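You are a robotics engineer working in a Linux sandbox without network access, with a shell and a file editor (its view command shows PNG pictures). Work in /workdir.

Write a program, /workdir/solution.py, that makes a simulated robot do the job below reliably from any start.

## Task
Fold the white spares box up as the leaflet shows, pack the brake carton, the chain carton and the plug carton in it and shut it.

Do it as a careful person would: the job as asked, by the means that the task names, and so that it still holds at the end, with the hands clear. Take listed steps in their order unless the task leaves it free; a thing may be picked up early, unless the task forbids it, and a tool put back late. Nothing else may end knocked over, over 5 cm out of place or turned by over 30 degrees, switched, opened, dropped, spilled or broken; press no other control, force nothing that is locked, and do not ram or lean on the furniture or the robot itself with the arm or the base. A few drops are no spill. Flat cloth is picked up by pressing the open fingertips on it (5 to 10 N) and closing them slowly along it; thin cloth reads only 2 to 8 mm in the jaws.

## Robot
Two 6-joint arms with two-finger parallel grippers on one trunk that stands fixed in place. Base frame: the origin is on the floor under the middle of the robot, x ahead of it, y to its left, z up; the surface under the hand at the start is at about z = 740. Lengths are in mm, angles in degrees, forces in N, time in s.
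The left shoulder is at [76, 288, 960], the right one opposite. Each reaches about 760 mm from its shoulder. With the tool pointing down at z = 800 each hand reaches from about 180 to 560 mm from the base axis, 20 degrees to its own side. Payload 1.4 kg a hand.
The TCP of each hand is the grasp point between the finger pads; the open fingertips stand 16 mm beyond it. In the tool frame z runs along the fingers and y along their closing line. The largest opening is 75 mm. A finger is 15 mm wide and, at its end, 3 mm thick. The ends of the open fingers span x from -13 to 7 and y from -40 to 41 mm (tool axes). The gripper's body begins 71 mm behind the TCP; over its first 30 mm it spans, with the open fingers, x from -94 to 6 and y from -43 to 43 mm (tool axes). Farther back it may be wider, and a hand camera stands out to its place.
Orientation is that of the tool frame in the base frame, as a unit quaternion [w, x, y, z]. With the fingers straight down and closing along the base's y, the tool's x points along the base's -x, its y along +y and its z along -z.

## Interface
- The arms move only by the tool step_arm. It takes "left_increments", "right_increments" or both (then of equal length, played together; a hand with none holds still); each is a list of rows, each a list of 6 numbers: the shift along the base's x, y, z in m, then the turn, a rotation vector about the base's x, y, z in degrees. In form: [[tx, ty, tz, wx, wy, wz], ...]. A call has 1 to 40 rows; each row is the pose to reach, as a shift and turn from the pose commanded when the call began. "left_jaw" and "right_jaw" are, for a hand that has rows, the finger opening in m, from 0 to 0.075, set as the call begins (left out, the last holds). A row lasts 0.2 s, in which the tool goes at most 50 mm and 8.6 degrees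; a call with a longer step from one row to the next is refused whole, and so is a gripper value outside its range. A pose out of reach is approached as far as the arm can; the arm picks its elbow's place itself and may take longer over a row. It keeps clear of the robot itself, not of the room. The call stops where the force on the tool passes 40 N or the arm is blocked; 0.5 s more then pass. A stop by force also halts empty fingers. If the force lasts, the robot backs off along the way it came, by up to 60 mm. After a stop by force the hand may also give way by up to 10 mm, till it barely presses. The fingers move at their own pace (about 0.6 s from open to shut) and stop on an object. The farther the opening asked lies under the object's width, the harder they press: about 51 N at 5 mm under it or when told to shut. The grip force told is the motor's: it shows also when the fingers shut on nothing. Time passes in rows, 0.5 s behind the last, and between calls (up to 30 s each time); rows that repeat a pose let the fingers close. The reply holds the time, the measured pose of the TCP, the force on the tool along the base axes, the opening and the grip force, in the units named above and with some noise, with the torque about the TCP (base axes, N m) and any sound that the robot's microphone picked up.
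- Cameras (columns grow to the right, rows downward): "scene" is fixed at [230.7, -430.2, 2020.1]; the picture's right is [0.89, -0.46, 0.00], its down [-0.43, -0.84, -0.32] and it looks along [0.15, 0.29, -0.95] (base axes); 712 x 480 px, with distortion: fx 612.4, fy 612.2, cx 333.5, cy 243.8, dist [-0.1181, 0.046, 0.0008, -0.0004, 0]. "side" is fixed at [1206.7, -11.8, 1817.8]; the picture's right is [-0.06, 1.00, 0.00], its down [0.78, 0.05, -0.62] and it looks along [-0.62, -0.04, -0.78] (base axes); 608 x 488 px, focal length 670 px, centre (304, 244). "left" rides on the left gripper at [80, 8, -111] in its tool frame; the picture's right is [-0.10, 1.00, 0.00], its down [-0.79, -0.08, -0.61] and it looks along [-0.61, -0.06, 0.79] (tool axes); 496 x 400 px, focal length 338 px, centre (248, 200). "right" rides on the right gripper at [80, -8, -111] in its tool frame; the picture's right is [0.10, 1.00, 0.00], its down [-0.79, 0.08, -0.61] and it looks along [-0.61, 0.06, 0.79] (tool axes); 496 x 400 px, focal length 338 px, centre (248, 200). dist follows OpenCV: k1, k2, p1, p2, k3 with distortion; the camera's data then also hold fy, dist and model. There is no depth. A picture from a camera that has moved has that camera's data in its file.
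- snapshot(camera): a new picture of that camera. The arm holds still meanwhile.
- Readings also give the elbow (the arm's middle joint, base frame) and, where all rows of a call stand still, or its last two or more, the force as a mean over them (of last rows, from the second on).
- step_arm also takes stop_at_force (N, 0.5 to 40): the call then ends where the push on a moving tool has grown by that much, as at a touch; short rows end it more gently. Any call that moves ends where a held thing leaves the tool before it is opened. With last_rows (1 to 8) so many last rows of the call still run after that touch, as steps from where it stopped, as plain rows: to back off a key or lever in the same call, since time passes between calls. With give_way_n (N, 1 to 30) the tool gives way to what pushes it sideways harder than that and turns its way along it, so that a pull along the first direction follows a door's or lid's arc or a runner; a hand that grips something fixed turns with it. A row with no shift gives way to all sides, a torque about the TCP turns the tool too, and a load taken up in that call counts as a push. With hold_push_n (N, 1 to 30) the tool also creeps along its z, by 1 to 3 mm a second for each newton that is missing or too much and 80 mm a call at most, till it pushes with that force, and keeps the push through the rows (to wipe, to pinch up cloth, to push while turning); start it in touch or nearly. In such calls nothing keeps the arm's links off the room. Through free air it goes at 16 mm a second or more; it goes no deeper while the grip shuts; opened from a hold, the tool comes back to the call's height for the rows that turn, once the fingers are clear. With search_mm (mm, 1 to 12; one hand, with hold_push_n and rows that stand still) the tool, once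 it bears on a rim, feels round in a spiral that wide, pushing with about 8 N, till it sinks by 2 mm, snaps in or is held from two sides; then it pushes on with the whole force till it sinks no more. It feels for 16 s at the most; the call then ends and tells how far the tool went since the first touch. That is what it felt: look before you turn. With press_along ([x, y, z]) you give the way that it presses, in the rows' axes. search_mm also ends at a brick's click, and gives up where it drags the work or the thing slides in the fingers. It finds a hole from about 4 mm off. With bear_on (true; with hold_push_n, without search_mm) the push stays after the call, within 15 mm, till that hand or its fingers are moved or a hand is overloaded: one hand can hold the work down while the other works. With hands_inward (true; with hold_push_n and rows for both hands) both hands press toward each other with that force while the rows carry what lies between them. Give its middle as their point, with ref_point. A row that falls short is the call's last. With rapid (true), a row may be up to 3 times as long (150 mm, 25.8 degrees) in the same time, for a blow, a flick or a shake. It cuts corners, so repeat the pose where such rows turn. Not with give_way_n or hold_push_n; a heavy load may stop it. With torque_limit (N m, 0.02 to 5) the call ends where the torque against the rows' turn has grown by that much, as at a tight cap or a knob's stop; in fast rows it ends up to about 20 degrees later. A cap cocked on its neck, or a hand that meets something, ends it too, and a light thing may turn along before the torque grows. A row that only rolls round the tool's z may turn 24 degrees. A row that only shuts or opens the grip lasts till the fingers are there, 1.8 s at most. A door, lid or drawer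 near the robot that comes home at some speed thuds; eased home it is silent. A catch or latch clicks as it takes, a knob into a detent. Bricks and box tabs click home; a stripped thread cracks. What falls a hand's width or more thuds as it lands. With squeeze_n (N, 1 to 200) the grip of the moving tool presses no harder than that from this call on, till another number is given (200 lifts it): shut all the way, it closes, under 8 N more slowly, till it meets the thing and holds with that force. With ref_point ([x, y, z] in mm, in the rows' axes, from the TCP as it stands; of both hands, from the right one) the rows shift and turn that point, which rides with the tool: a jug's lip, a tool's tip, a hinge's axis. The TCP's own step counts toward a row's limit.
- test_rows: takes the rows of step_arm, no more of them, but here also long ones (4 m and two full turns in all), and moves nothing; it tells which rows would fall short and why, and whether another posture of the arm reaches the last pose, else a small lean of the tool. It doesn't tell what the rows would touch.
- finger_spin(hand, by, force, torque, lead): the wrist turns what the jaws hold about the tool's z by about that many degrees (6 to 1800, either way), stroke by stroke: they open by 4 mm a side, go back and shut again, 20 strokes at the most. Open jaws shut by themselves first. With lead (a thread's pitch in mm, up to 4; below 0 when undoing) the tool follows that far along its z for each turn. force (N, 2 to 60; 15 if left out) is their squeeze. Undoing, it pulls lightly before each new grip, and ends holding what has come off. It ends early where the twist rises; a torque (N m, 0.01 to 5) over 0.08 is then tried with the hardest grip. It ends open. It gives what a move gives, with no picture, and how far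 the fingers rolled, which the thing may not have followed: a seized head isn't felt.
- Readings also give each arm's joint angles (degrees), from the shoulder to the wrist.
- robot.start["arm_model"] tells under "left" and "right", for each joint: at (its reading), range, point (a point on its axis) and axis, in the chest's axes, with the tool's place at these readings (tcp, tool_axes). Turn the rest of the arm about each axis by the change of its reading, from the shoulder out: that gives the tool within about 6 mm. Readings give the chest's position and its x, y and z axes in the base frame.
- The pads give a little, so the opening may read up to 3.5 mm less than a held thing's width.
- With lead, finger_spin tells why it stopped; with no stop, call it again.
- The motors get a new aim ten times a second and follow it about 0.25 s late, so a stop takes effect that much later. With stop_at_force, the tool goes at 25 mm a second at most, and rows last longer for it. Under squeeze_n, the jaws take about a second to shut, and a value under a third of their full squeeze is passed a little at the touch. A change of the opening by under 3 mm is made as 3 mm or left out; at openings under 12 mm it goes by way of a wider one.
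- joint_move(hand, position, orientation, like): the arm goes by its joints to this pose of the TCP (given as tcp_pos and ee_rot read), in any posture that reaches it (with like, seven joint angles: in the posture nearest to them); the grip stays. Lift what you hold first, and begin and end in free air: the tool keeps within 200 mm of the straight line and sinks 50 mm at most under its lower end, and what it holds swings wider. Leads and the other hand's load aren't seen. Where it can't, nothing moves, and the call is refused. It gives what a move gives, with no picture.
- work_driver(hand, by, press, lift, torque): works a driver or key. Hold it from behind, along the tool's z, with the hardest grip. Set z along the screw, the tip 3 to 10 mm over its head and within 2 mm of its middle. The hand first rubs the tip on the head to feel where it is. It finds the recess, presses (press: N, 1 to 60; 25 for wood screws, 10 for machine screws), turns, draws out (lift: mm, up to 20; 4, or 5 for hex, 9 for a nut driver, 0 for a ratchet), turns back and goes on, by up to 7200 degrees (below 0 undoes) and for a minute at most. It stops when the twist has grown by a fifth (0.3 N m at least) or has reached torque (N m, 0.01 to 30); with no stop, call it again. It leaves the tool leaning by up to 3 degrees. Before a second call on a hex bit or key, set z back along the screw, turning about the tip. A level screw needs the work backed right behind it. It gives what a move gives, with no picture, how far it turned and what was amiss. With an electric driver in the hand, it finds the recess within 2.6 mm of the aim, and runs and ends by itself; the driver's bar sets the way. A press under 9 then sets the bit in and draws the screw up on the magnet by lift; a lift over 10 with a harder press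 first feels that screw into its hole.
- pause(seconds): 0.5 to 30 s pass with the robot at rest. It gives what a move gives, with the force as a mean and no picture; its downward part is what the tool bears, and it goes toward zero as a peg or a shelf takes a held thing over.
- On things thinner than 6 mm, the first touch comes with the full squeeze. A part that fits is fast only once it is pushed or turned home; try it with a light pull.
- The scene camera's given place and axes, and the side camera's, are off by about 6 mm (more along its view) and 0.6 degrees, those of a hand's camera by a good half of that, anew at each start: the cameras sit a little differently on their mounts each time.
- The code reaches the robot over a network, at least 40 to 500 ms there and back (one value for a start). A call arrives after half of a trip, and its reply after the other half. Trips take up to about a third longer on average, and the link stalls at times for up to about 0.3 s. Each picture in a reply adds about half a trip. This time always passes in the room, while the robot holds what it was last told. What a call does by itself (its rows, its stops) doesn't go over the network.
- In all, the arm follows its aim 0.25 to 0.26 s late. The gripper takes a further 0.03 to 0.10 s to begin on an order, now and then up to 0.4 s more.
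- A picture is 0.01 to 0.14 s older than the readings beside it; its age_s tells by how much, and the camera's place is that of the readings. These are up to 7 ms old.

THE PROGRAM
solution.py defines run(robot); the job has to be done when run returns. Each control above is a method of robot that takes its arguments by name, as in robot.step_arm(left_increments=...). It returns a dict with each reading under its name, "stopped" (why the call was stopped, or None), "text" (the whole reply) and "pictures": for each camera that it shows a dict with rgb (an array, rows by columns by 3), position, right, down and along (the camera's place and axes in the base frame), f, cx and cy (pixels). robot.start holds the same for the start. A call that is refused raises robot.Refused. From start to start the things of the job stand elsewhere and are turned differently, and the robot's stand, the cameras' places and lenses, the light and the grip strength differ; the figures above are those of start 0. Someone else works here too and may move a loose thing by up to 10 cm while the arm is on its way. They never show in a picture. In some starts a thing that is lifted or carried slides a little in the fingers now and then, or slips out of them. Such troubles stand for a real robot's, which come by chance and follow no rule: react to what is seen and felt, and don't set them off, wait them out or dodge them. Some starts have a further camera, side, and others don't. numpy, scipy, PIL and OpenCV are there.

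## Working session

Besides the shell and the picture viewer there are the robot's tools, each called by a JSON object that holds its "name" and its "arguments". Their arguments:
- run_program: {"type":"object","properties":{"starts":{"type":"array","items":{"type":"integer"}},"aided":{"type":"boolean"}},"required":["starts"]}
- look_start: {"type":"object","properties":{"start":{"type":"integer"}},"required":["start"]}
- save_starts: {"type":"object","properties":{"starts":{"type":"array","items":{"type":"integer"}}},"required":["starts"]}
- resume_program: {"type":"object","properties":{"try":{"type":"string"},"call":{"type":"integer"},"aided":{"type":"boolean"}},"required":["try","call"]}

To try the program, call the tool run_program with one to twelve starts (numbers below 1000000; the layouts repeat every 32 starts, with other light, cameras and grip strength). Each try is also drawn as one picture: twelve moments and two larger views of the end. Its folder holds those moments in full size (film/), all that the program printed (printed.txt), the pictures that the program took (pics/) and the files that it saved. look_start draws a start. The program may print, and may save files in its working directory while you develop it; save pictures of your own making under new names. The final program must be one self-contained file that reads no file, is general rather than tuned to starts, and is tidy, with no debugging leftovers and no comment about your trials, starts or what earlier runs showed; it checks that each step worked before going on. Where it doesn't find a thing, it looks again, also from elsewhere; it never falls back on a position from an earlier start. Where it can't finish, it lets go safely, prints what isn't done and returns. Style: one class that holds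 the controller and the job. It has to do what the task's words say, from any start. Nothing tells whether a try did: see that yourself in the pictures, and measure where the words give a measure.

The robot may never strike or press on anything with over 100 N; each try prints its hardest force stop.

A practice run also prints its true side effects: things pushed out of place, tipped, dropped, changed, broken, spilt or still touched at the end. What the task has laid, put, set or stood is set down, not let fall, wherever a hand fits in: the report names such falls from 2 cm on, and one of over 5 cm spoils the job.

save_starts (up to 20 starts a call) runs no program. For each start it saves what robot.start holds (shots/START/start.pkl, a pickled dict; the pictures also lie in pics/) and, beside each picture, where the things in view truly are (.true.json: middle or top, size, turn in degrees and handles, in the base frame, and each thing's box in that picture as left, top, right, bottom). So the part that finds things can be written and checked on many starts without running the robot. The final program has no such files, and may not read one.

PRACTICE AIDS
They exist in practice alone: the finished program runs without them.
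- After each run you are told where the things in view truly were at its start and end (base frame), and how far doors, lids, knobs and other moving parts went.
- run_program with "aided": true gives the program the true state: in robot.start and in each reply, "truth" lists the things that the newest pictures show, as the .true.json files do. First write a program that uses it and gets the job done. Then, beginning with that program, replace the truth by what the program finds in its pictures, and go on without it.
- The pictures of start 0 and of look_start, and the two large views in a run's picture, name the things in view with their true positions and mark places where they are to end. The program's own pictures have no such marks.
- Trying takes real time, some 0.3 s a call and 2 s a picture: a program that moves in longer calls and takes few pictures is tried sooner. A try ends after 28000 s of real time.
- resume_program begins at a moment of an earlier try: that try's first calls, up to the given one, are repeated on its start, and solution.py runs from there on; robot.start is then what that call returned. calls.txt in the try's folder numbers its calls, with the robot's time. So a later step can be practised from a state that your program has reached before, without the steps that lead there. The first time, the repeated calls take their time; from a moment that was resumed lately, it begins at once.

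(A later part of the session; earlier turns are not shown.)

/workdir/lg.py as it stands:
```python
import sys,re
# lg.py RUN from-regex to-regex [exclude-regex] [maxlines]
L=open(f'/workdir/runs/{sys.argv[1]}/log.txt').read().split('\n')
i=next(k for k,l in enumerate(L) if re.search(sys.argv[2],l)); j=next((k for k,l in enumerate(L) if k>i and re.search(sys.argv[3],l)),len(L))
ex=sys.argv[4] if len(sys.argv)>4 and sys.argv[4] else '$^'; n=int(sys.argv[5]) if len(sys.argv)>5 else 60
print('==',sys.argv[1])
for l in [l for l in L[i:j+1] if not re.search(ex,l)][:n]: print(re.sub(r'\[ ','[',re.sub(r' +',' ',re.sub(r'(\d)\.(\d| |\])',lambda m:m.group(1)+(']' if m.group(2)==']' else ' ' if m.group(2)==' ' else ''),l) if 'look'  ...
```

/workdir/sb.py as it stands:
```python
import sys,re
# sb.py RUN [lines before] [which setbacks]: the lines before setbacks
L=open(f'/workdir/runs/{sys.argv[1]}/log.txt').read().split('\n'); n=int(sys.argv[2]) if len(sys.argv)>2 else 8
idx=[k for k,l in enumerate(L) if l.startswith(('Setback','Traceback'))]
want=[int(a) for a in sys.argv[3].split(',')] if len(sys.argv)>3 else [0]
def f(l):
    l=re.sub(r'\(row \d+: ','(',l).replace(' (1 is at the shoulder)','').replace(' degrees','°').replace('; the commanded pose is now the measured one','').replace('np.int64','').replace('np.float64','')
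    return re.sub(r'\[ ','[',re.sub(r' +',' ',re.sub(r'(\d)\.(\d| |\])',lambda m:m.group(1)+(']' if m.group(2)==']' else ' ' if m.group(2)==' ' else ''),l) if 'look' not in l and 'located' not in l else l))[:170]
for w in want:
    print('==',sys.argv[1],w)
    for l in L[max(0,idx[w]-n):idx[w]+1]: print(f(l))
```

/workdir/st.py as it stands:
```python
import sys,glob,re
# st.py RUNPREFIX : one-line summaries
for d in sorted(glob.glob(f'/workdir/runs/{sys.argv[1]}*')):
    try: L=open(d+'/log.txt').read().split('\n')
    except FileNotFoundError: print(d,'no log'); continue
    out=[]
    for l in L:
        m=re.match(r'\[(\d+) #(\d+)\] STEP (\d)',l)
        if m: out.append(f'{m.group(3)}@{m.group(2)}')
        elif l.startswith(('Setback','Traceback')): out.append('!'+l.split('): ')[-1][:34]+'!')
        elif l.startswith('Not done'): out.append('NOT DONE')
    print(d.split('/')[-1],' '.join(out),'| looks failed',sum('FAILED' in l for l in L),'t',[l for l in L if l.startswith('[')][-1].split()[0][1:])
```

{"name": "run_program", "arguments": {"starts": [18,21,27,3,8,20], "aided": true}}

```text
start 18: the program ran to its end; ended at 1233 s after 867 calls; force stops 0; side effects: none; picture: runs/086_start18/film.png
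truly, at the start (base frame, mm): white spares box middle [336.0, 110.0, 741.0], turned -48.0 degrees; brake carton middle [340.0, -367.0, 762.0], turned -14.0 degrees; white spares box inside top [337.0, 111.0, 743.0], turned -48.0 degrees; chain carton middle [366.0, -286.0, 761.0], turned -24.0 degrees; plug carton middle [392.0, -205.0, 763.0], turned -15.0 degrees; white spares box front wall middle [261.0, 42.0, 741.0], turned to -0.0 degrees (shut 90.0, open 0.0); white spares box wall top middle [240.0, 24.0, 741.0], turned to -0.0 degrees (shut 90.0, open 0.0); white spares box inner wall middle [220.0, 6.0, 741.0], turned to -0.0 degrees (shut 90.0, open 0.0); spares board middle [365.0, -291.0, 746.0], turned -18.0 degrees; white spares box left front ear middle [179.0, 131.0, 741.0], turned to -0.0 degrees (shut 90.0, open 0.0); white spares box right front ear middle [340.0, -48.0, 741.0], turned to -0.0 degrees (shut 90.0, open 0.0); white spares box left side middle [255.0, 200.0, 741.0], turned to 0.0 degrees (shut 90.0, open 0.0); white spares box right side middle [416.0, 20.0, 741.0], turned to 0.0 degrees (shut 90.0, open 0.0); white spares box back wall middle [411.0, 177.0, 741.0], turned to -0.0 degrees (shut 90.0, open 0.0); white spares box left back ear middle [329.0, 266.0, 741.0], turned to 0.0 degrees (shut 90.0, open 0.0); white spares box right back ear middle [491.0, 87.0, 741.0], turned to 0.0 degrees (shut 90.0, open 0.0)
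truly, at the end (base frame, mm): white spares box middle [404.0, 169.0, 741.0], turned 8.0 degrees; brake carton middle [354.0, 166.0, 753.0], turned 100.0 degrees; white spares box inside top [404.0, 171.0, 743.0], turned 8.0 degrees; chain carton middle [415.0, 174.0, 752.0], turned 99.0 degrees; plug carton middle [463.0, 175.0, 754.0], turned 99.0 degrees; spares board middle [365.0, -291.0, 746.0], turned -18.0 degrees; white spares box left back ear middle [325.0, 232.0, 765.0], turned to 89.5 degrees (shut 90.0, open 0.0); white spares box back wall middle [393.0, 246.0, 766.0], turned to 87.4 degrees (shut 90.0, open 0.0); white spares box right back ear middle [462.0, 252.0, 766.0], turned to 89.4 degrees (shut 90.0, open 0.0); white spares box lid middle [403.0, 176.0, 790.0], turned to 92.4 degrees (shut 90.0, open 0.0); orange t-shirt middle [603.0, -452.0, 775.0], its own corners (two of the hem, then the upper outer ends) [[598.0, -533.0, 742.0], [580.0, -457.0, 741.0], [701.0, -436.0, 741.0], [530.0, -513.0, 743.0]], the middle of its top edge [656.0, -361.0, 742.0], 17% lying open; white spares box left lid wing middle [313.0, 160.0, 772.0], turned to 93.6 degrees (shut 90.0, open 0.0); white spares box left side middle [309.0, 155.0, 766.0], turned to 91.4 degrees (shut 90.0, open 0.0); white spares box right lid wing middle [493.0, 186.0, 772.0], turned to 92.6 degrees (shut 90.0, open 0.0); white spares box right side middle [500.0, 183.0, 766.0], turned to 89.2 degrees (shut 90.0, open 0.0)
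truly, parts that move: white spares box front wall turns from 90 (shut) to 0 (open) degrees: -0 at the start, -1.4 to 90.7 on the way, 89.5 at the end; white spares box wall top turns from 90 (shut) to 0 (open) degrees: -0 at the start, -0 to 98.5 on the way, 79.6 at the end; white spares box inner wall turns from 90 (shut) to 0 (open) degrees: -0 at the start, -0 to 110.4 on the way, 99.4 at the end; white spares box left front ear turns from 90 (shut) to 0 (open) degrees: -0 at the start, -42.9 to 131.2 on the way, 89.6 at the end; white spares box right front ear turns from 90 (shut) to 0 (open) degrees: -0 at the start, -48.3 to 137.5 on the way, 89.6 at the end; white spares box left side turns from 90 (shut) to 0 (open) degrees: 0 at the start, 0 to 151.9 on the way, 91.4 at the end; white spares box right side turns from 90 (shut) to 0 (open) degrees: 0 at the start, 0 to 153.3 on the way, 89.2 at the end; white spares box back wall turns from 90 (shut) to 0 (open) degrees: -0 at the start, -1.3 to 90.5 on the way, 87.4 at the end
Setback (side walls up): the box cannot be moved to where both hands reach it
The box is folded, packed and shut.

start 21: the program ran to its end; ended at 1020 s after 752 calls; force stops 0; side effects: none; picture: runs/086_start21/film.png
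truly, at the start (base frame, mm): white spares box middle [335.0, 311.0, 741.0], turned -23.0 degrees; brake carton middle [268.0, -50.0, 762.0], turned -84.0 degrees; white spares box inside top [336.0, 313.0, 743.0], turned -23.0 degrees; chain carton middle [353.0, -47.0, 761.0], turned -94.0 degrees; plug carton middle [438.0, -44.0, 763.0], turned -85.0 degrees; spares board middle [348.0, -47.0, 746.0], turned -88.0 degrees; white spares box left side middle [224.0, 359.0, 741.0], turned to 0.0 degrees (shut 90.0, open 0.0); white spares box left front ear middle [184.0, 265.0, 741.0], turned to -0.0 degrees (shut 90.0, open 0.0); white spares box front wall middle [296.0, 219.0, 741.0], turned to -0.0 degrees (shut 90.0, open 0.0); white spares box wall top middle [285.0, 194.0, 741.0], turned to -0.0 degrees (shut 90.0, open 0.0); white spares box inner wall middle [274.0, 169.0, 741.0], turned to -0.0 degrees (shut 90.0, open 0.0); white spares box left back ear middle [264.0, 451.0, 741.0], turned to 0.0 degrees (shut 90.0, open 0.0); white spares box back wall middle [375.0, 404.0, 741.0], turned to -0.0 degrees (shut 90.0, open 0.0); white spares box right front ear middle [406.0, 170.0, 741.0], turned to -0.0 degrees (shut 90.0, open 0.0); white spares box right side middle [446.0, 264.0, 741.0], turned to 0.0 degrees (shut 90.0, open 0.0); white spares box right back ear middle [485.0, 356.0, 741.0], turned to 0.0 degrees (shut 90.0, open 0.0)
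truly, at the end (base frame, mm): white spares box middle [405.0, 159.0, 741.0], turned 8.0 degrees; brake carton middle [358.0, 153.0, 753.0], turned -82.0 degrees; white spares box inside top [405.0, 161.0, 743.0], turned 8.0 degrees; chain carton middle [415.0, 161.0, 752.0], turned -82.0 degrees; plug carton middle [463.0, 166.0, 754.0], turned -82.0 degrees; white spares box left back ear middle [327.0, 222.0, 765.0], turned to 89.5 degrees (shut 90.0, open 0.0); white spares box back wall middle [394.0, 236.0, 766.0], turned to 87.7 degrees (shut 90.0, open 0.0); white spares box right back ear middle [464.0, 242.0, 766.0], turned to 89.4 degrees (shut 90.0, open 0.0); white spares box lid middle [404.0, 166.0, 790.0], turned to 92.2 degrees (shut 90.0, open 0.0); white spares box left lid wing middle [315.0, 150.0, 771.0], turned to 93.6 degrees (shut 90.0, open 0.0); white spares box left side middle [310.0, 146.0, 766.0], turned to 91.5 degrees (shut 90.0, open 0.0); orange t-shirt middle [603.0, -252.0, 775.0], its own corners (two of the hem, then the upper outer ends) [[598.0, -333.0, 742.0], [580.0, -257.0, 741.0], [701.0, -236.0, 741.0], [530.0, -313.0, 743.0]], the middle of its top edge [656.0, -161.0, 742.0], 17% lying open; white spares box right lid wing middle [495.0, 176.0, 771.0], turned to 91.8 degrees (shut 90.0, open 0.0); white spares box right side middle [501.0, 173.0, 766.0], turned to 89.2 degrees (shut 90.0, open 0.0)
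truly, parts that move: white spares box left side turns from 90 (shut) to 0 (open) degrees: 0 at the start, 0 to 152 on the way, 91.5 at the end; white spares box left front ear turns from 90 (shut) to 0 (open) degrees: -0 at the start, -43.5 to 131.7 on the way, 89.6 at the end; white spares box front wall turns from 90 (shut) to 0 (open) degrees: -0 at the start, -1.9 to 90.7 on the way, 89.5 at the end; white spares box wall top turns from 90 (shut) to 0 (open) degrees: -0 at the start, -0 to 98.4 on the way, 80.8 at the end; white spares box inner wall turns from 90 (shut) to 0 (open) degrees: -0 at the start, -0 to 111.3 on the way, 98.3 at the end; white spares box left back ear turns from 90 (shut) to 0 (open) degrees: 0 at the start, -43.9 to 141.1 on the way, 89.5 at the end; white spares box back wall turns from 90 (shut) to 0 (open) degrees: -0 at the start, -1.3 to 90.6 on the way, 87.7 at the end; white spares box right front ear turns from 90 (shut) to 0 (open) degrees: -0 at the start, -47.2 to 142.2 on the way, 89.6 at the end
The box is folded, packed and shut.

start 27: the program ran to its end; ended at 1060 s after 754 calls; force stops 0; side effects: none; picture: runs/086_start27/film.png
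truly, at the start (base frame, mm): white spares box middle [423.0, 264.0, 741.0], turned -56.0 degrees; brake carton middle [438.0, -42.0, 762.0], turned -79.0 degrees; white spares box inside top [425.0, 265.0, 743.0], turned -56.0 degrees; chain carton middle [523.0, -32.0, 761.0], turned -89.0 degrees; plug carton middle [607.0, -22.0, 763.0], turned -80.0 degrees; white spares box left side middle [356.0, 364.0, 741.0], turned to 0.0 degrees (shut 90.0, open 0.0); white spares box left front ear middle [271.0, 306.0, 741.0], turned to -0.0 degrees (shut 90.0, open 0.0); white spares box front wall middle [340.0, 207.0, 741.0], turned to -0.0 degrees (shut 90.0, open 0.0); white spares box wall top middle [317.0, 192.0, 741.0], turned to -0.0 degrees (shut 90.0, open 0.0); white spares box inner wall middle [295.0, 177.0, 741.0], turned to -0.0 degrees (shut 90.0, open 0.0); white spares box left back ear middle [439.0, 420.0, 741.0], turned to 0.0 degrees (shut 90.0, open 0.0); white spares box back wall middle [507.0, 320.0, 741.0], turned to -0.0 degrees (shut 90.0, open 0.0); white spares box right side middle [491.0, 164.0, 741.0], turned to 0.0 degrees (shut 90.0, open 0.0); white spares box right front ear middle [406.0, 107.0, 741.0], turned to -0.0 degrees (shut 90.0, open 0.0); white spares box right back ear middle [574.0, 220.0, 741.0], turned to 0.0 degrees (shut 90.0, open 0.0); white spares box left lid wing middle [527.0, 467.0, 741.0], turned to 0.0 degrees (shut 90.0, open 0.0)
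truly, at the end (base frame, mm): white spares box middle [399.0, 159.0, 741.0], turned 6.0 degrees; brake carton middle [350.0, 159.0, 753.0], turned -84.0 degrees; white spares box inside top [398.0, 161.0, 743.0], turned 6.0 degrees; chain carton middle [409.0, 167.0, 752.0], turned -84.0 degrees; plug carton middle [454.0, 180.0, 754.0], turned -84.0 degrees; white spares box left back ear middle [322.0, 225.0, 765.0], turned to 89.5 degrees (shut 90.0, open 0.0); white spares box back wall middle [390.0, 237.0, 766.0], turned to 87.4 degrees (shut 90.0, open 0.0); white spares box right back ear middle [460.0, 240.0, 766.0], turned to 89.5 degrees (shut 90.0, open 0.0); white spares box lid middle [398.0, 166.0, 788.0], turned to 93.6 degrees (shut 90.0, open 0.0); white spares box left lid wing middle [307.0, 154.0, 770.0], turned to 92.1 degrees (shut 90.0, open 0.0); white spares box left side middle [303.0, 149.0, 766.0], turned to 91.5 degrees (shut 90.0, open 0.0); white spares box right lid wing middle [489.0, 173.0, 770.0], turned to 92.2 degrees (shut 90.0, open 0.0); white spares box right side middle [495.0, 170.0, 766.0], turned to 89.4 degrees (shut 90.0, open 0.0)
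truly, parts that move: white spares box left side turns from 90 (shut) to 0 (open) degrees: 0 at the start, 0 to 152.4 on the way, 91.5 at the end; white spares box left front ear turns from 90 (shut) to 0 (open) degrees: -0 at the start, -44.9 to 147.3 on the way, 89.6 at the end; white spares box front wall turns from 90 (shut) to 0 (open) degrees: -0 at the start, -0.2 to 90.6 on the way, 89.5 at the end; white spares box wall top turns from 90 (shut) to 0 (open) degrees: -0 at the start, -0.1 to 98.5 on the way, 79.9 at the end; white spares box inner wall turns from 90 (shut) to 0 (open) degrees: -0 at the start, -0.1 to 110.8 on the way, 99.2 at the end; white spares box left back ear turns from 90 (shut) to 0 (open) degrees: 0 at the start, -45.3 to 141 on the way, 89.5 at the end; white spares box back wall turns from 90 (shut) to 0 (open) degrees: -0 at the start, -1.4 to 90.5 on the way, 87.4 at the end; white spares box right side turns from 90 (shut) to 0 (open) degrees: 0 at the start, 0 to 152.8 on the way, 89.4 at the end
The box is folded, packed and shut.

start 3: the program ran to its end; ended at 1116 s after 763 calls; force stops 0; side effects: none; picture: runs/086_start3/film.png
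truly, at the start (base frame, mm): white spares box middle [378.0, 221.0, 741.0], turned -81.0 degrees; brake carton middle [335.0, -71.0, 762.0], turned 163.0 degrees; white spares box inside top [380.0, 221.0, 743.0], turned -81.0 degrees; chain carton middle [304.0, -150.0, 761.0], turned 153.0 degrees; plug carton middle [274.0, -230.0, 763.0], turned 162.0 degrees; spares board middle [306.0, -146.0, 746.0], turned 159.0 degrees; white spares box front wall middle [278.0, 206.0, 741.0], turned to -0.0 degrees (shut 90.0, open 0.0); white spares box wall top middle [251.0, 202.0, 741.0], turned to -0.0 degrees (shut 90.0, open 0.0); white spares box inner wall middle [225.0, 197.0, 741.0], turned to -0.0 degrees (shut 90.0, open 0.0); white spares box right front ear middle [295.0, 86.0, 741.0], turned to -0.0 degrees (shut 90.0, open 0.0); white spares box right side middle [396.0, 101.0, 741.0], turned to 0.0 degrees (shut 90.0, open 0.0); white spares box left front ear middle [259.0, 325.0, 741.0], turned to -0.0 degrees (shut 90.0, open 0.0); white spares box left side middle [360.0, 340.0, 741.0], turned to 0.0 degrees (shut 90.0, open 0.0); white spares box back wall middle [478.0, 236.0, 741.0], turned to -0.0 degrees (shut 90.0, open 0.0); white spares box right back ear middle [495.0, 117.0, 741.0], turned to 0.0 degrees (shut 90.0, open 0.0); white spares box left back ear middle [459.0, 355.0, 741.0], turned to 0.0 degrees (shut 90.0, open 0.0)
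truly, at the end (base frame, mm): white spares box middle [402.0, 160.0, 741.0], turned 6.0 degrees; brake carton middle [349.0, 158.0, 753.0], turned -83.0 degrees; white spares box inside top [401.0, 162.0, 743.0], turned 6.0 degrees; chain carton middle [411.0, 167.0, 752.0], turned -84.0 degrees; white spares box left back ear middle [325.0, 226.0, 765.0], turned to 89.5 degrees (shut 90.0, open 0.0); white spares box back wall middle [393.0, 238.0, 766.0], turned to 87.3 degrees (shut 90.0, open 0.0); white spares box right back ear middle [463.0, 241.0, 766.0], turned to 89.4 degrees (shut 90.0, open 0.0); white spares box lid middle [401.0, 167.0, 790.0], turned to 91.9 degrees (shut 90.0, open 0.0); white spares box left lid wing middle [311.0, 154.0, 772.0], turned to 92.7 degrees (shut 90.0, open 0.0); spares board middle [306.0, -146.0, 746.0], turned 159.0 degrees; white spares box left side middle [306.0, 150.0, 766.0], turned to 91.2 degrees (shut 90.0, open 0.0); orange t-shirt middle [603.0, -302.0, 775.0], its own corners (two of the hem, then the upper outer ends) [[598.0, -383.0, 742.0], [580.0, -307.0, 741.0], [701.0, -286.0, 741.0], [530.0, -363.0, 743.0]], the middle of its top edge [656.0, -211.0, 742.0], 17% lying open; white spares box right lid wing middle [492.0, 174.0, 772.0], turned to 91.7 degrees (shut 90.0, open 0.0); white spares box right side middle [498.0, 171.0, 766.0], turned to 89.1 degrees (shut 90.0, open 0.0)
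truly, parts that move: white spares box front wall turns from 90 (shut) to 0 (open) degrees: -0 at the start, -0.2 to 90.6 on the way, 89.5 at the end; white spares box wall top turns from 90 (shut) to 0 (open) degrees: -0 at the start, -0 to 98.3 on the way, 81.7 at the end; white spares box inner wall turns from 90 (shut) to 0 (open) degrees: -0 at the start, -0 to 110.2 on the way, 97.3 at the end; white spares box right front ear turns from 90 (shut) to 0 (open) degrees: -0 at the start, -44.9 to 139.6 on the way, 89.6 at the end; white spares box right side turns from 90 (shut) to 0 (open) degrees: 0 at the start, 0 to 152.4 on the way, 89.1 at the end; white spares box left front ear turns from 90 (shut) to 0 (open) degrees: -0 at the start, -44.8 to 145.4 on the way, 89.6 at the end; white spares box left side turns from 90 (shut) to 0 (open) degrees: 0 at the start, 0 to 152.3 on the way, 91.2 at the end; white spares box back wall turns from 90 (shut) to 0 (open) degrees: -0 at the start, -1.4 to 90.5 on the way, 87.3 at the end
The box is folded, packed and shut.

start 8: the program ran to its end; ended at 2190 s after 1796 calls; force stops 2, the hardest at 40 N; side effects: none; picture: runs/086_start8/film.png
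truly, at the start (base frame, mm): white spares box middle [479.0, 205.0, 741.0], turned 26.0 degrees; brake carton middle [319.0, -93.0, 762.0], turned -158.0 degrees; white spares box inside top [479.0, 206.0, 743.0], turned 26.0 degrees; chain carton middle [346.0, -174.0, 761.0], turned -168.0 degrees; plug carton middle [372.0, -255.0, 763.0], turned -159.0 degrees; spares board middle [344.0, -169.0, 746.0], turned -162.0 degrees; white spares box left side middle [371.0, 152.0, 741.0], turned to 0.0 degrees (shut 90.0, open 0.0); white spares box left back ear middle [327.0, 242.0, 741.0], turned to 0.0 degrees (shut 90.0, open 0.0); white spares box left front ear middle [416.0, 60.0, 741.0], turned to -0.0 degrees (shut 90.0, open 0.0); white spares box left lid wing middle [293.0, 335.0, 741.0], turned to 0.0 degrees (shut 90.0, open 0.0); white spares box back wall middle [435.0, 295.0, 741.0], turned to -0.0 degrees (shut 90.0, open 0.0); white spares box front wall middle [524.0, 114.0, 741.0], turned to -0.0 degrees (shut 90.0, open 0.0); white spares box wall top middle [536.0, 90.0, 741.0], turned to -0.0 degrees (shut 90.0, open 0.0); white spares box inner wall middle [548.0, 66.0, 741.0], turned to -0.0 degrees (shut 90.0, open 0.0); white spares box lid middle [393.0, 381.0, 741.0], turned to 0.0 degrees (shut 90.0, open 0.0); white spares box right side middle [588.0, 258.0, 741.0], turned to 0.0 degrees (shut 90.0, open 0.0)
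truly, at the end (base frame, mm): white spares box middle [391.0, 184.0, 741.0], turned -40.0 degrees; brake carton middle [319.0, -93.0, 762.0], turned -158.0 degrees; white spares box inside top [392.0, 185.0, 743.0], turned -40.0 degrees; chain carton middle [346.0, -174.0, 761.0], turned -168.0 degrees; plug carton middle [372.0, -255.0, 763.0], turned -159.0 degrees; white spares box left back ear middle [373.0, 327.0, 766.0], turned to -20.7 degrees (shut 90.0, open 0.0); white spares box left lid wing middle [434.0, 407.0, 742.0], turned to 0.1 degrees (shut 90.0, open 0.0); white spares box left side middle [317.0, 245.0, 766.0], turned to 91.6 degrees (shut 90.0, open 0.0); white spares box lid middle [517.0, 334.0, 742.0], turned to -0.1 degrees (shut 90.0, open 0.0); white spares box back wall middle [455.0, 261.0, 742.0], turned to 0.0 degrees (shut 90.0, open 0.0); spares board middle [344.0, -169.0, 746.0], turned -162.0 degrees; white spares box left front ear middle [292.0, 170.0, 765.0], turned to 89.6 degrees (shut 90.0, open 0.0); white spares box lid flap middle [575.0, 404.0, 742.0], turned to 0.0 degrees (shut 90.0, open 0.0); white spares box wall top middle [343.0, 128.0, 790.0], turned to 82.0 degrees (shut 90.0, open 0.0); white spares box inner wall middle [346.0, 130.0, 767.0], turned to 97.0 degrees (shut 90.0, open 0.0); white spares box front wall middle [341.0, 125.0, 766.0], turned to 89.5 degrees (shut 90.0, open 0.0)
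truly, parts that move: white spares box left side turns from 90 (shut) to 0 (open) degrees: 0 at the start, 0 to 152.2 on the way, 91.6 at the end; white spares box left back ear turns from 90 (shut) to 0 (open) degrees: 0 at the start, -44.5 to 0.1 on the way, -20.7 at the end; white spares box left front ear turns from 90 (shut) to 0 (open) degrees: -0 at the start, -44.1 to 136.5 on the way, 89.6 at the end; white spares box left lid wing turns from 90 (shut) to 0 (open) degrees: 0 at the start, 0 to 0.2 on the way, 0.1 at the end; white spares box back wall turns from 90 (shut) to 0 (open) degrees: -0 at the start, -1.3 to 4.7 on the way, 0 at the end; white spares box front wall turns from 90 (shut) to 0 (open) degrees: -0 at the start, -1 to 90.7 on the way, 89.5 at the end; white spares box wall top turns from 90 (shut) to 0 (open) degrees: -0 at the start, -0 to 98.5 on the way, 82 at the end; white spares box inner wall turns from 90 (shut) to 0 (open) degrees: -0 at the start, -0 to 111 on the way, 97 at the end
Setback (front wall rolled in): the front stays at 57 degrees
Setback (front wall rolled in): the front stays at 54 degrees
Setback (front wall rolled in): the front stays at 59 degrees
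Setback (front wall rolled in): the box is lost from sight
Setback (front wall rolled in): the box is lost from sight
Setback (front wall rolled in): the box is lost from sight
Not done: front wall rolled in, back ears in, back wall up, wings and flap folded, cartons packed, lid shut

start 20: the program ran to its end; ended at 1119 s after 777 calls; force stops 0; side effects: none; picture: runs/086_start20/film.png
truly, at the start (base frame, mm): white spares box middle [401.0, 125.0, 741.0], turned -100.0 degrees; brake carton middle [434.0, -152.0, 762.0], turned -92.0 degrees; white spares box inside top [403.0, 125.0, 743.0], turned -100.0 degrees; chain carton middle [518.0, -160.0, 761.0], turned -102.0 degrees; plug carton middle [603.0, -168.0, 763.0], turned -93.0 degrees; white spares box front wall middle [302.0, 142.0, 741.0], turned to -0.0 degrees (shut 90.0, open 0.0); white spares box wall top middle [275.0, 147.0, 741.0], turned to -0.0 degrees (shut 90.0, open 0.0); spares board middle [513.0, -160.0, 746.0], turned -96.0 degrees; white spares box inner wall middle [249.0, 152.0, 741.0], turned to -0.0 degrees (shut 90.0, open 0.0); white spares box right front ear middle [279.0, 24.0, 741.0], turned to -0.0 degrees (shut 90.0, open 0.0); white spares box right side middle [380.0, 6.0, 741.0], turned to 0.0 degrees (shut 90.0, open 0.0); white spares box left front ear middle [322.0, 261.0, 741.0], turned to -0.0 degrees (shut 90.0, open 0.0); white spares box right back ear middle [479.0, -11.0, 741.0], turned to 0.0 degrees (shut 90.0, open 0.0); white spares box left side middle [423.0, 244.0, 741.0], turned to 0.0 degrees (shut 90.0, open 0.0); white spares box back wall middle [501.0, 107.0, 741.0], turned to -0.0 degrees (shut 90.0,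 open 0.0); white spares box right lid wing middle [578.0, -19.0, 741.0], turned to 0.0 degrees (shut 90.0, open 0.0)
truly, at the end (base frame, mm): white spares box middle [405.0, 159.0, 741.0], turned 8.0 degrees; white spares box inside top [404.0, 161.0, 743.0], turned 8.0 degrees; chain carton middle [413.0, 174.0, 752.0], turned -81.0 degrees; plug carton middle [460.0, 195.0, 754.0], turned -83.0 degrees; white spares box left back ear middle [326.0, 223.0, 765.0], turned to 89.5 degrees (shut 90.0, open 0.0); white spares box back wall middle [394.0, 236.0, 766.0], turned to 88.4 degrees (shut 90.0, open 0.0); white spares box right back ear middle [464.0, 242.0, 766.0], turned to 89.5 degrees (shut 90.0, open 0.0); white spares box lid middle [404.0, 166.0, 789.0], turned to 92.2 degrees (shut 90.0, open 0.0); white spares box left lid wing middle [314.0, 150.0, 770.0], turned to 93.7 degrees (shut 90.0, open 0.0); white spares box left side middle [310.0, 146.0, 766.0], turned to 91.5 degrees (shut 90.0, open 0.0); white spares box right lid wing middle [495.0, 175.0, 770.0], turned to 92.4 degrees (shut 90.0, open 0.0); white spares box right side middle [501.0, 173.0, 766.0], turned to 89.2 degrees (shut 90.0, open 0.0)
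truly, parts that move: white spares box front wall turns from 90 (shut) to 0 (open) degrees: -0 at the start, -0.1 to 90.6 on the way, 89.5 at the end; white spares box wall top turns from 90 (shut) to 0 (open) degrees: -0 at the start, -0 to 98.3 on the way, 81.4 at the end; white spares box inner wall turns from 90 (shut) to 0 (open) degrees: -0 at the start, -0 to 110.7 on the way, 97.7 at the end; white spares box right front ear turns from 90 (shut) to 0 (open) degrees: -0 at the start, -44.3 to 147.6 on the way, 89.6 at the end; white spares box right side turns from 90 (shut) to 0 (open) degrees: 0 at the start, 0 to 152.2 on the way, 89.2 at the end; white spares box left front ear turns from 90 (shut) to 0 (open) degrees: -0 at the start, -42.4 to 144.3 on the way, 89.6 at the end; white spares box right back ear turns from 90 (shut) to 0 (open) degrees: 0 at the start, -44.8 to 139.8 on the way, 89.5 at the end; white spares box left side turns from 90 (shut) to 0 (open) degrees: 0 at the start, 0 to 151.7 on the way, 91.5 at the end
Setback (wings and flap folded): the box is lost from sight
The box is folded, packed and shut.
```

```bash
cd /workdir; python3 st.py 086; python3 lg.py 086_start8 "STEP 2" "Setback" "steer|glance" 62 | cut -c1-150
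```

```text
086_start18 0@10 !the box cannot be moved to where b! 0@97 1@296 2@400 3@479 4@543 5@565 6@723 7@801 | looks failed 1 t 1214
086_start20 0@10 1@201 2@301 3@375 4@443 5@465 !the box is lost from sight! 0@579 1@579 2@579 3@579 4@579 5@579 6@632 7@712 | looks failed 4 t 1101
086_start21 0@10 1@199 2@302 3@377 4@439 5@461 6@612 7@688 | looks failed 1 t 1003
086_start27 0@10 1@198 2@299 3@378 4@437 5@458 6@612 7@687 | looks failed 1 t 1043
086_start3 0@10 1@198 2@303 3@381 4@443 5@464 6@613 7@699 | looks failed 3 t 1098
086_start8 0@10 1@185 2@286 !the front stays at 57 degrees! 0@529 1@629 2@629 !the front stays at 54 degrees! 0@930 1@930 2@930 !the front stays at 59 degrees! 0@1273 1@1273 2@1273 !the box is lost from sight! 0@1514 1@1514 2@1514 !the box is lost from sight! 0@1657 1@1657 2@1657 !the box is lost from sight! NOT DONE | looks failed 22 t 2172
== 086_start8
[373 #286] STEP 2: 
[384 #293] pinched: l tip[99 0 26] F[0 1 2] w2 rs=92 box(418, 239, -37, 0)
[392 #296] tipped 60: l tip[99 -60 83] F[-1 0 3] w2 ls=83 lfe=84 bw=-1 fw=61 wt=1 rs=91 rfe=88 box(400, 210, -40, 61)
[396 #297] back: l tip[98 1 27 ] F[4 0 2] w2 lfe=79 bw=0 fw=32 rs=92 box(418, 239, -37, 0)
[400 #300] let go: rs=91 rfe=87 box(417, 239, -37, 0)
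 #301 look l 100/0.79 moved[5.6 -1.7 -0.3] fw=31±3(32)
 #303 look l 149/0.75 moved[-5.2 0.9 0.3] ls=84±3(83)
[406 #303] front: 
[414 #314] pinched: l tip[-99 -0 26 ] F[-1 -1 3] w2 ls=92 lfe=91 fw=30 box(417, 240, -37, 0)
[420 #318] carried [372 186 -40]: l tip[-93 -2 28] F[0 1 4] w2 lfe=88 box(377, 183, -40, 1)
[423 #321] let go: ls=89 lfe=84 box(377, 183, -40, 0)
 #322 look l 114/0.81 moved[3.6 -4.5 0.6] lfe=78±3(84) ls=85±3(89)
 #327 stopped in row 5 (left hand): touch
[432 #328] pinned: l tip[-28 41 2] F[-1 -1 17] w0 box(377, 182, -40, 0)
 #330 look r 151/0.91 moved[0.9 1.9 -0.1] lfe=80±3(84)
 #345 stopped in row 3 (right hand): the held thing left the tool; the commanded pose is now the measured one
[464 #349] shut: r tip[29 -73 7] F[0 4 7] w9 wt=69 iw=111
[469 #354] seated 0: r tip[27 -76 -0] F[2 -5 31] w9 wt=72 iw=109
[478 #361] seated 0: r tip[27 -77 -1] F[2 -5 31] w9 wt=74 iw=106
[487 #368] seated 0: r tip[27 -76 -0] F[2 -4 30] w9 wt=76 iw=104
[492 #372] open: r tip[32 -71 99] F[1 4 -1] w24 fw=90 wt=77 iw=102 box(377, 183, -39, 0)
 #376 look r 65/0.85 moved[1.4 4.2 0.9] lfe=80±3(90) fw=56±3(90) wt=52±5(77) iw=59±5(102)
 #379 look l 123/0.80 moved[8.5 11.3 -1. ] lfe=80±3(90) fw=57±3(90) wt=53±3(77) iw=62±4(102)
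 #381 look l FAILED (np.int64(61), np.float64(0.57))
 #383 look l FAILED (np.int64(83), np.float64(0.5))
 #385 look l 177/0.71 moved[-8.3 -10.3 0.1] lfe=80±4(90) lbe=-23±3(-21) rbe=-29±3(-24) fw=70±3(90) wt=50±3(77) iw=61±5(102)
 #389 stopped in row 5 (left hand): touch
[524 #390] pinned: l tip[-30 53 1] F[-1 0 17] w0 
 #392 look r 46/0.80 moved[2.1 -1.9 0.6] lfe=80±3(90) rfe=82±3(90) fw=71±3(90) wt=49±3(77) iw=59±5(102)
 #401 heard: click, click
[548 #407] shut: r tip[30 -74 7] F[0 -7 4] w9 fw=90 iw=99 box(378, 183, -39, 1)
[557 #414] seated 0: r tip[28 -77 -4] F[3 -7 30] w10 box(378, 184, -39, 0)
[568 #423] seated 0: r tip[29 -76 -5] F[2 -9 31] w10 wt=82 iw=98 box(378, 184, -38, 0)
[578 #432] seated 0: r tip[29 -76 -5] F[2 -6 30] w10 
[584 #436] open: r tip[31 -61 98] F[1 9 0] w24 fw=90 iw=97
 #440 look r 75/0.92 moved[0.2 2.7 1.3] lfe=80±3(90) rfe=82±3(90) fw=57±3(90) wt=53±5(82) iw=60±5(97)
 #443 look l 90/0.68 moved[6.2 8.3 -0.8] lfe=80±3(90) rfe=82±3(90) fw=58±3(90) wt=54±4(82) iw=61±4(97)
 #445 look l FAILED (np.int64(65), np.float64(0.61))
 #447 look l FAILED (np.int64(77), np.float64(0.48))
 #449 look l 160/0.68 moved[-5.8 -4.7 0.1] lfe=80±4(90) rfe=82±4(90) rbe=-31±3(-24) fw=69±3(90) wt=51±4(82) iw=61±6(97)
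 #453 stopped in row 5 (left hand): touch
[616 #454] pinned: l tip[-27 49 1] F[-2 0 17] w0 
 #456 look r 37/0.89 moved[-0.5 -4.5 0.3] lfe=82±3(90) rfe=82±3(90) rbe=-31±3(-24) fw=68±3(90) wt=50±3(82) iw=59±4(97)
[642 #472] shut: r tip[30 -74 7] F[1 1 3] w9 bw=1 fw=90 iw=98 box(379, 184, -38, 1)
[651 #479] seated 0: r tip[28 -76 -5] F[4 -6 29] w10 bw=0 box(379, 184, -38, 0)
[661 #488] seated 0: r tip[28 -76 -5] F[3 -5 29] w10 box(379, 184, -37, 0)
[672 #497] seated 0: r tip[29 -76 -5] F[3 -3 29] w10 
[678 #501] open: r tip[31 -61 101] F[1 9 0] w24 fw=89 iw=97
 #505 look r 65/0.89 moved[2.7 4.2 1.4] lfe=82±3(90) rfe=82±3(90) rbe=-31±3(-24) fw=55±4(89) wt=53±5(82) iw=60±5(97)
 #508 look l 90/0.68 moved[5.5 6.2 -0.8] lfe=82±3(90) rfe=82±3(90) rbe=-31±3(-24) fw=57±3(89) wt=55±4(82) iw=62±4(97)
Setback (front wall rolled in): the front stays at 57 degrees
```

```bash
cd /workdir && cat regv.py; python3 - <<'P'
import cv2,numpy as np
ims=[cv2.imread(f'/workdir/runs/086_start8/look{n}.png') for n in (376,379,385)]
cv2.imwrite('/tmp/a.png',np.hstack(ims))
P
for r in runs/086_*; do echo $r; grep -h "shut: r\|seated\|lifted\|heard" $r/log.txt | head -5 | cut -c1-100; done 2>/dev/null | grep -v "^$" | awk '/start8/{skip=1} !skip{print}'
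```

```text
import sys,cv2
from reg import *
def pic(run,n):
    f=glob.glob(f'/workdir/runs/{run}*/view{n:03d}.pkl')[0]; s=load(run,n-1)
    rgb,v,state,angles,doubts,tr=pickle.load(open(f,'rb'))
    view=SimpleNamespace(rgb=rgb.astype(np.float32),**v)
    hand=min(HANDS,key=lambda h:np.linalg.norm(s.pose(h)[0]-view.eye))
    s.state,s.angles,s.doubts=state,angles,doubts
    s.hand_view=lambda h:view; got=[]; s.report=lambda h,v,fit:got.append(fit)
    S.BoxFolder.look(s,hand)
    return cv2.rotate(S.overlay(view,got[0] and got[0].blank),cv2.ROTATE_180)
ims=[pic(sys.argv[1],int(n)) for n in sys.argv[2].split(',')]
cv2.imwrite('/tmp/a.png',np.hstack(ims))
runs/086_start18
[566 #466] shut: r tip[ 29.7 -72.4   7.6] F[0 8 4] w8 wt=70 iw=110 box(377, 188, -40, 0)
   #470 heard: click, click
[570 #470] seated 2: r tip[ 27.9 -73.3   2.5] F[ 2 -3 24] w9 wt=80 iw=100
runs/086_start20
[451 #363] shut: r tip[ 29.6 -72.6   8.3] F[ 1 -5  5] w8 wt=69 iw=111 rs=88 box(376, 181, -39, 0)
   #366 heard: click, click
[455 #366] seated 2: r tip[ 27.7 -73.5   4.2] F[ 1 -6 20] w9 wt=80 iw=100
runs/086_start21
[431 #364] shut: r tip[ 30.4 -71.6   5.2] F[0 5 5] w8 wt=69 iw=111
   #368 heard: click, click
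[435 #368] seated 2: r tip[ 28.  -73.1  -0.3] F[ 2 -1 26] w9 fw=90 wt=80 iw=100
runs/086_start27
[446 #365] shut: r tip[ 30.3 -72.    4.1] F[ 0 -6  5] w8 wt=69 iw=111
   #369 heard: click, click
[451 #369] seated 2: r tip[ 27.3 -73.6  -1.7] F[ 2 -5 23] w9 fw=90 wt=80 iw=100
runs/086_start3
[466 #369] shut: r tip[ 28.9 -72.2   7.6] F[1 7 5] w9 wt=70 iw=110 box(374, 182, -39, 0)
   #372 heard: click, click
[469 #372] seated 2: r tip[ 27.3 -73.4   3.6] F[ 2 -6 20] w9 fw=90 wt=81 iw=100
```

View /tmp/a.png

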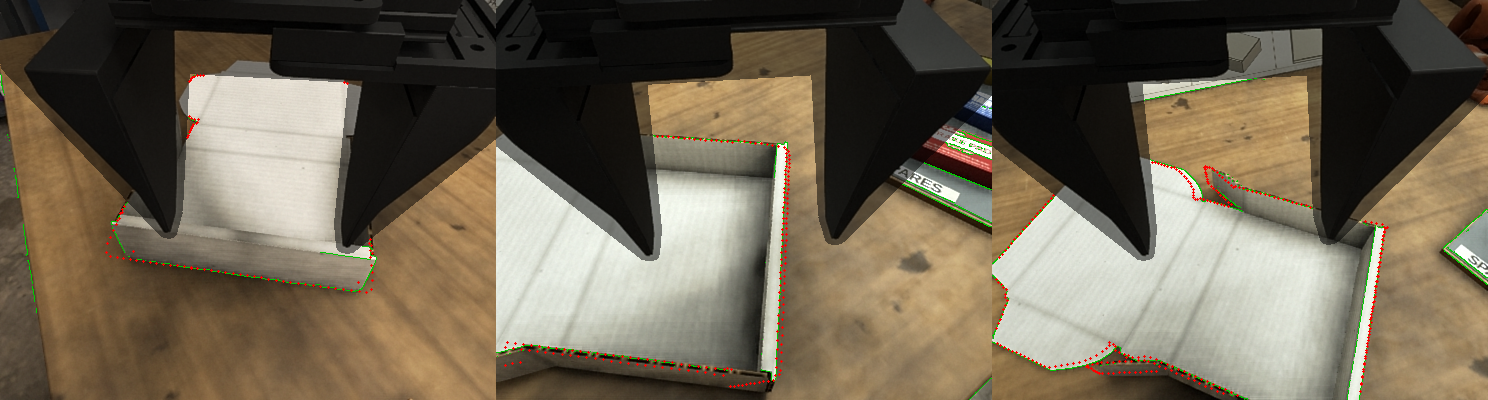

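```bash
cd /workdir && python3 sb.py 086_start20 9; python3 lg.py 086_start20 "Setback" "STEP 0" "" 6; python3 lg.py 086_start18 "STEP 0" "STEP 1" "squeeze|glance|touch|let go" 26 | cut -c1-130; grep -h "glance" runs/086_start{18,21,27,3,20}/log.txt | awk '{print $3,$4}' | tr '\n' ' ' | cut -c1-900
```

```text
== 086_start20 0
[771 #549] over: l tip[-71 182 73] F[-3 -3 2] w2 bw=30 lid=1 lw=159 box(346, 263, -93, 0)
[776 #552] bent: rbe=82 lid=-1 lw=94 box(342, 267, -94, 0)
 #554 look l 93/0.78 moved[-2.4 6.7 0.3] 
 #556 look l 69/0.76 moved[-0.2 0.3 -0.1] 
[788 #561] right wing held: l tip[104 177 83] F[0 -1 0] w2 
[798 #563] over: l tip[70 184 72] F[2 -3 2] w2 rw=158 lid=0 box(343, 266, -96, 3)
[803 #566] bent: rw=93 lid=-1 box(343, 266, -94, 0)
 #568 look l FAILED ((70), (0.64))
 #570 look l FAILED ((86), (0.6))
Setback (wings and flap folded): the box is lost from sight
== 086_start20
Setback (wings and flap folded): the box is lost from sight
[817 #577] located [340.8 274.7 -94.2] 243/0.94: 
 #579 look l 108/0.77 moved[-0.3 -2.9 -0.1] 
[823 #579] STEP 0: 
== 086_start18
[14 #10] STEP 0: 
 #36 look l 65/0.98 moved[-0.4 0.1 0.2] 
[45 #45] roll 36: l tip[-120 -12 1] F[3 2 15] w10 ls=7 box(317, 114, -48, 0)
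 #48 look l 60/0.98 moved[-11.4 1.4 -0.5] 
 #50 look l 64/1.00 moved[-0.6 -0.4 -0. ] 
[72 #60] roll 36: l tip[-109 -20 16] F[5 0 23] w37 ls=54 box(313, 94, -49, 0)
 #63 look l 74/0.97 moved[-6.8 -18.1 -1. ] 
 #65 look l 57/0.97 moved[-0.4 -0.4 -0.1] 
[97 #73] roll 36: l tip[-105 -18 14] F[6 0 23] w32 ls=79 box(309, 80, -49, 0)
 #76 look l 70/0.96 moved[-5.7 -11.9 0.1] 
Setback (side walls up): the box cannot be moved to where both hands reach it
[114 #95] located [307.2 70.7 -49. ] 320/0.89: ls=37 box(310, 80, -49, 0)
 #97 look l 89/0.94 moved[1.2 -1.2 -1.6] 
[120 #97] STEP 0: 
 #123 look l 101/0.98 moved[0.2 0.7 0.3] 
[150 #131] roll 36: l tip[128 3 9 ] F[-4 0 12] w12 rs=10 box(333, 66, -51, 0)
 #134 look l 108/0.98 moved[16.4 -1.5 -4.6] 
 #136 look l 103/0.99 moved[0.5 0.5 0.1] 
[172 #146] roll 36: l tip[132 6 18] F[-9 -5 20] w42 rs=62 box(354, 67, -58, 0)
 #149 look l 114/0.99 moved[17.5 1.6 -7.5] rs=31±3(30)
[194 #179] pinched: l tip[-114 1 19] F[0 -1 4] w2 ls=55 rs=30 box(345, 82, -60, 0)
[201 #182] carried [350 255 -78]: l tip[-91 -3 25] F[1 0 2] w2 fw=1 ls=92 bw=-1 box(350, 255, -76, 1)
 #186 look l 64/0.97 moved[-1.4 -15.2 1.9] ls=50±3(50)
[219 #216] pinched: l tip[-107 -1 20] F[-1 2 6] w2 ls=66 box(353, 246, -75, 0)
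[224 #220] carried [350 255 -78]: l tip[-90 -0 25] F[1 -1 2] w2 ls=91 box(355, 255, -77, 0)
 #224 look l 85/0.97 moved[3.3 -15.1 -0.2] 
l 137/0.84 l 117/0.92 l 116/0.95 l 109/0.96 l 129/0.97 l 64/0.88 l 130/0.83 l 74/0.96 l 118/0.86 l 82/0.87 l 77/0.92 l 91/0.91 l 74/0.90 r 159/0.82 l 91/0.89 r 149/0.82 l 66/0.90 l 90/0.81 r 141/0.83 r 48/0.78 r 53/0.84 r 47/0.78 r 72/0.81 l 79/0.99 l 128/0.97 l 67/0.91 l 131/0.98 l 70/0.89 l 133/0.84 l 81/0.95 l 116/0.82 l 84/0.84 l 79/0.98 l 89/0.88 l 113/0.96 r 135/0.79 l 97/0.92 r 115/0.74 l 77/0.82 l 91/0.85 r 138/0.77 r 59/0.85 r 43/0.74 r 57/0.84 r 109/0.79 l 121/0.90 l 108/0.88 l 114/0.93 l 110/0.93 l 116/0.95 l 69/0.88 l 125/0.81 l 77/0.94 l 105/0.78 l 86/0.87 l 87/0.89 l 84/0.82 l 79/0.87 r 128/0.76 l 96/0.92 r 114/0.71 l 63/0.93 l 74/0.80 r 100/0.68 r 43/0.77 r 56/0.76 r 53/0.82 r 107/0.77 l 120/0.96 l 97/0.93 l 88/0.90 l 100/0.93 l 139/0.97 l 70/0.86 l 137/0.88 l 79/0.92 l 123/0.85 l 85/0.86 l 82/0.94 l 85/0.83 r 131/0.75 l 96/0.89 r 113/0.70 l 68/0.93 l 82/0.77 r 107/0.69 r 
```

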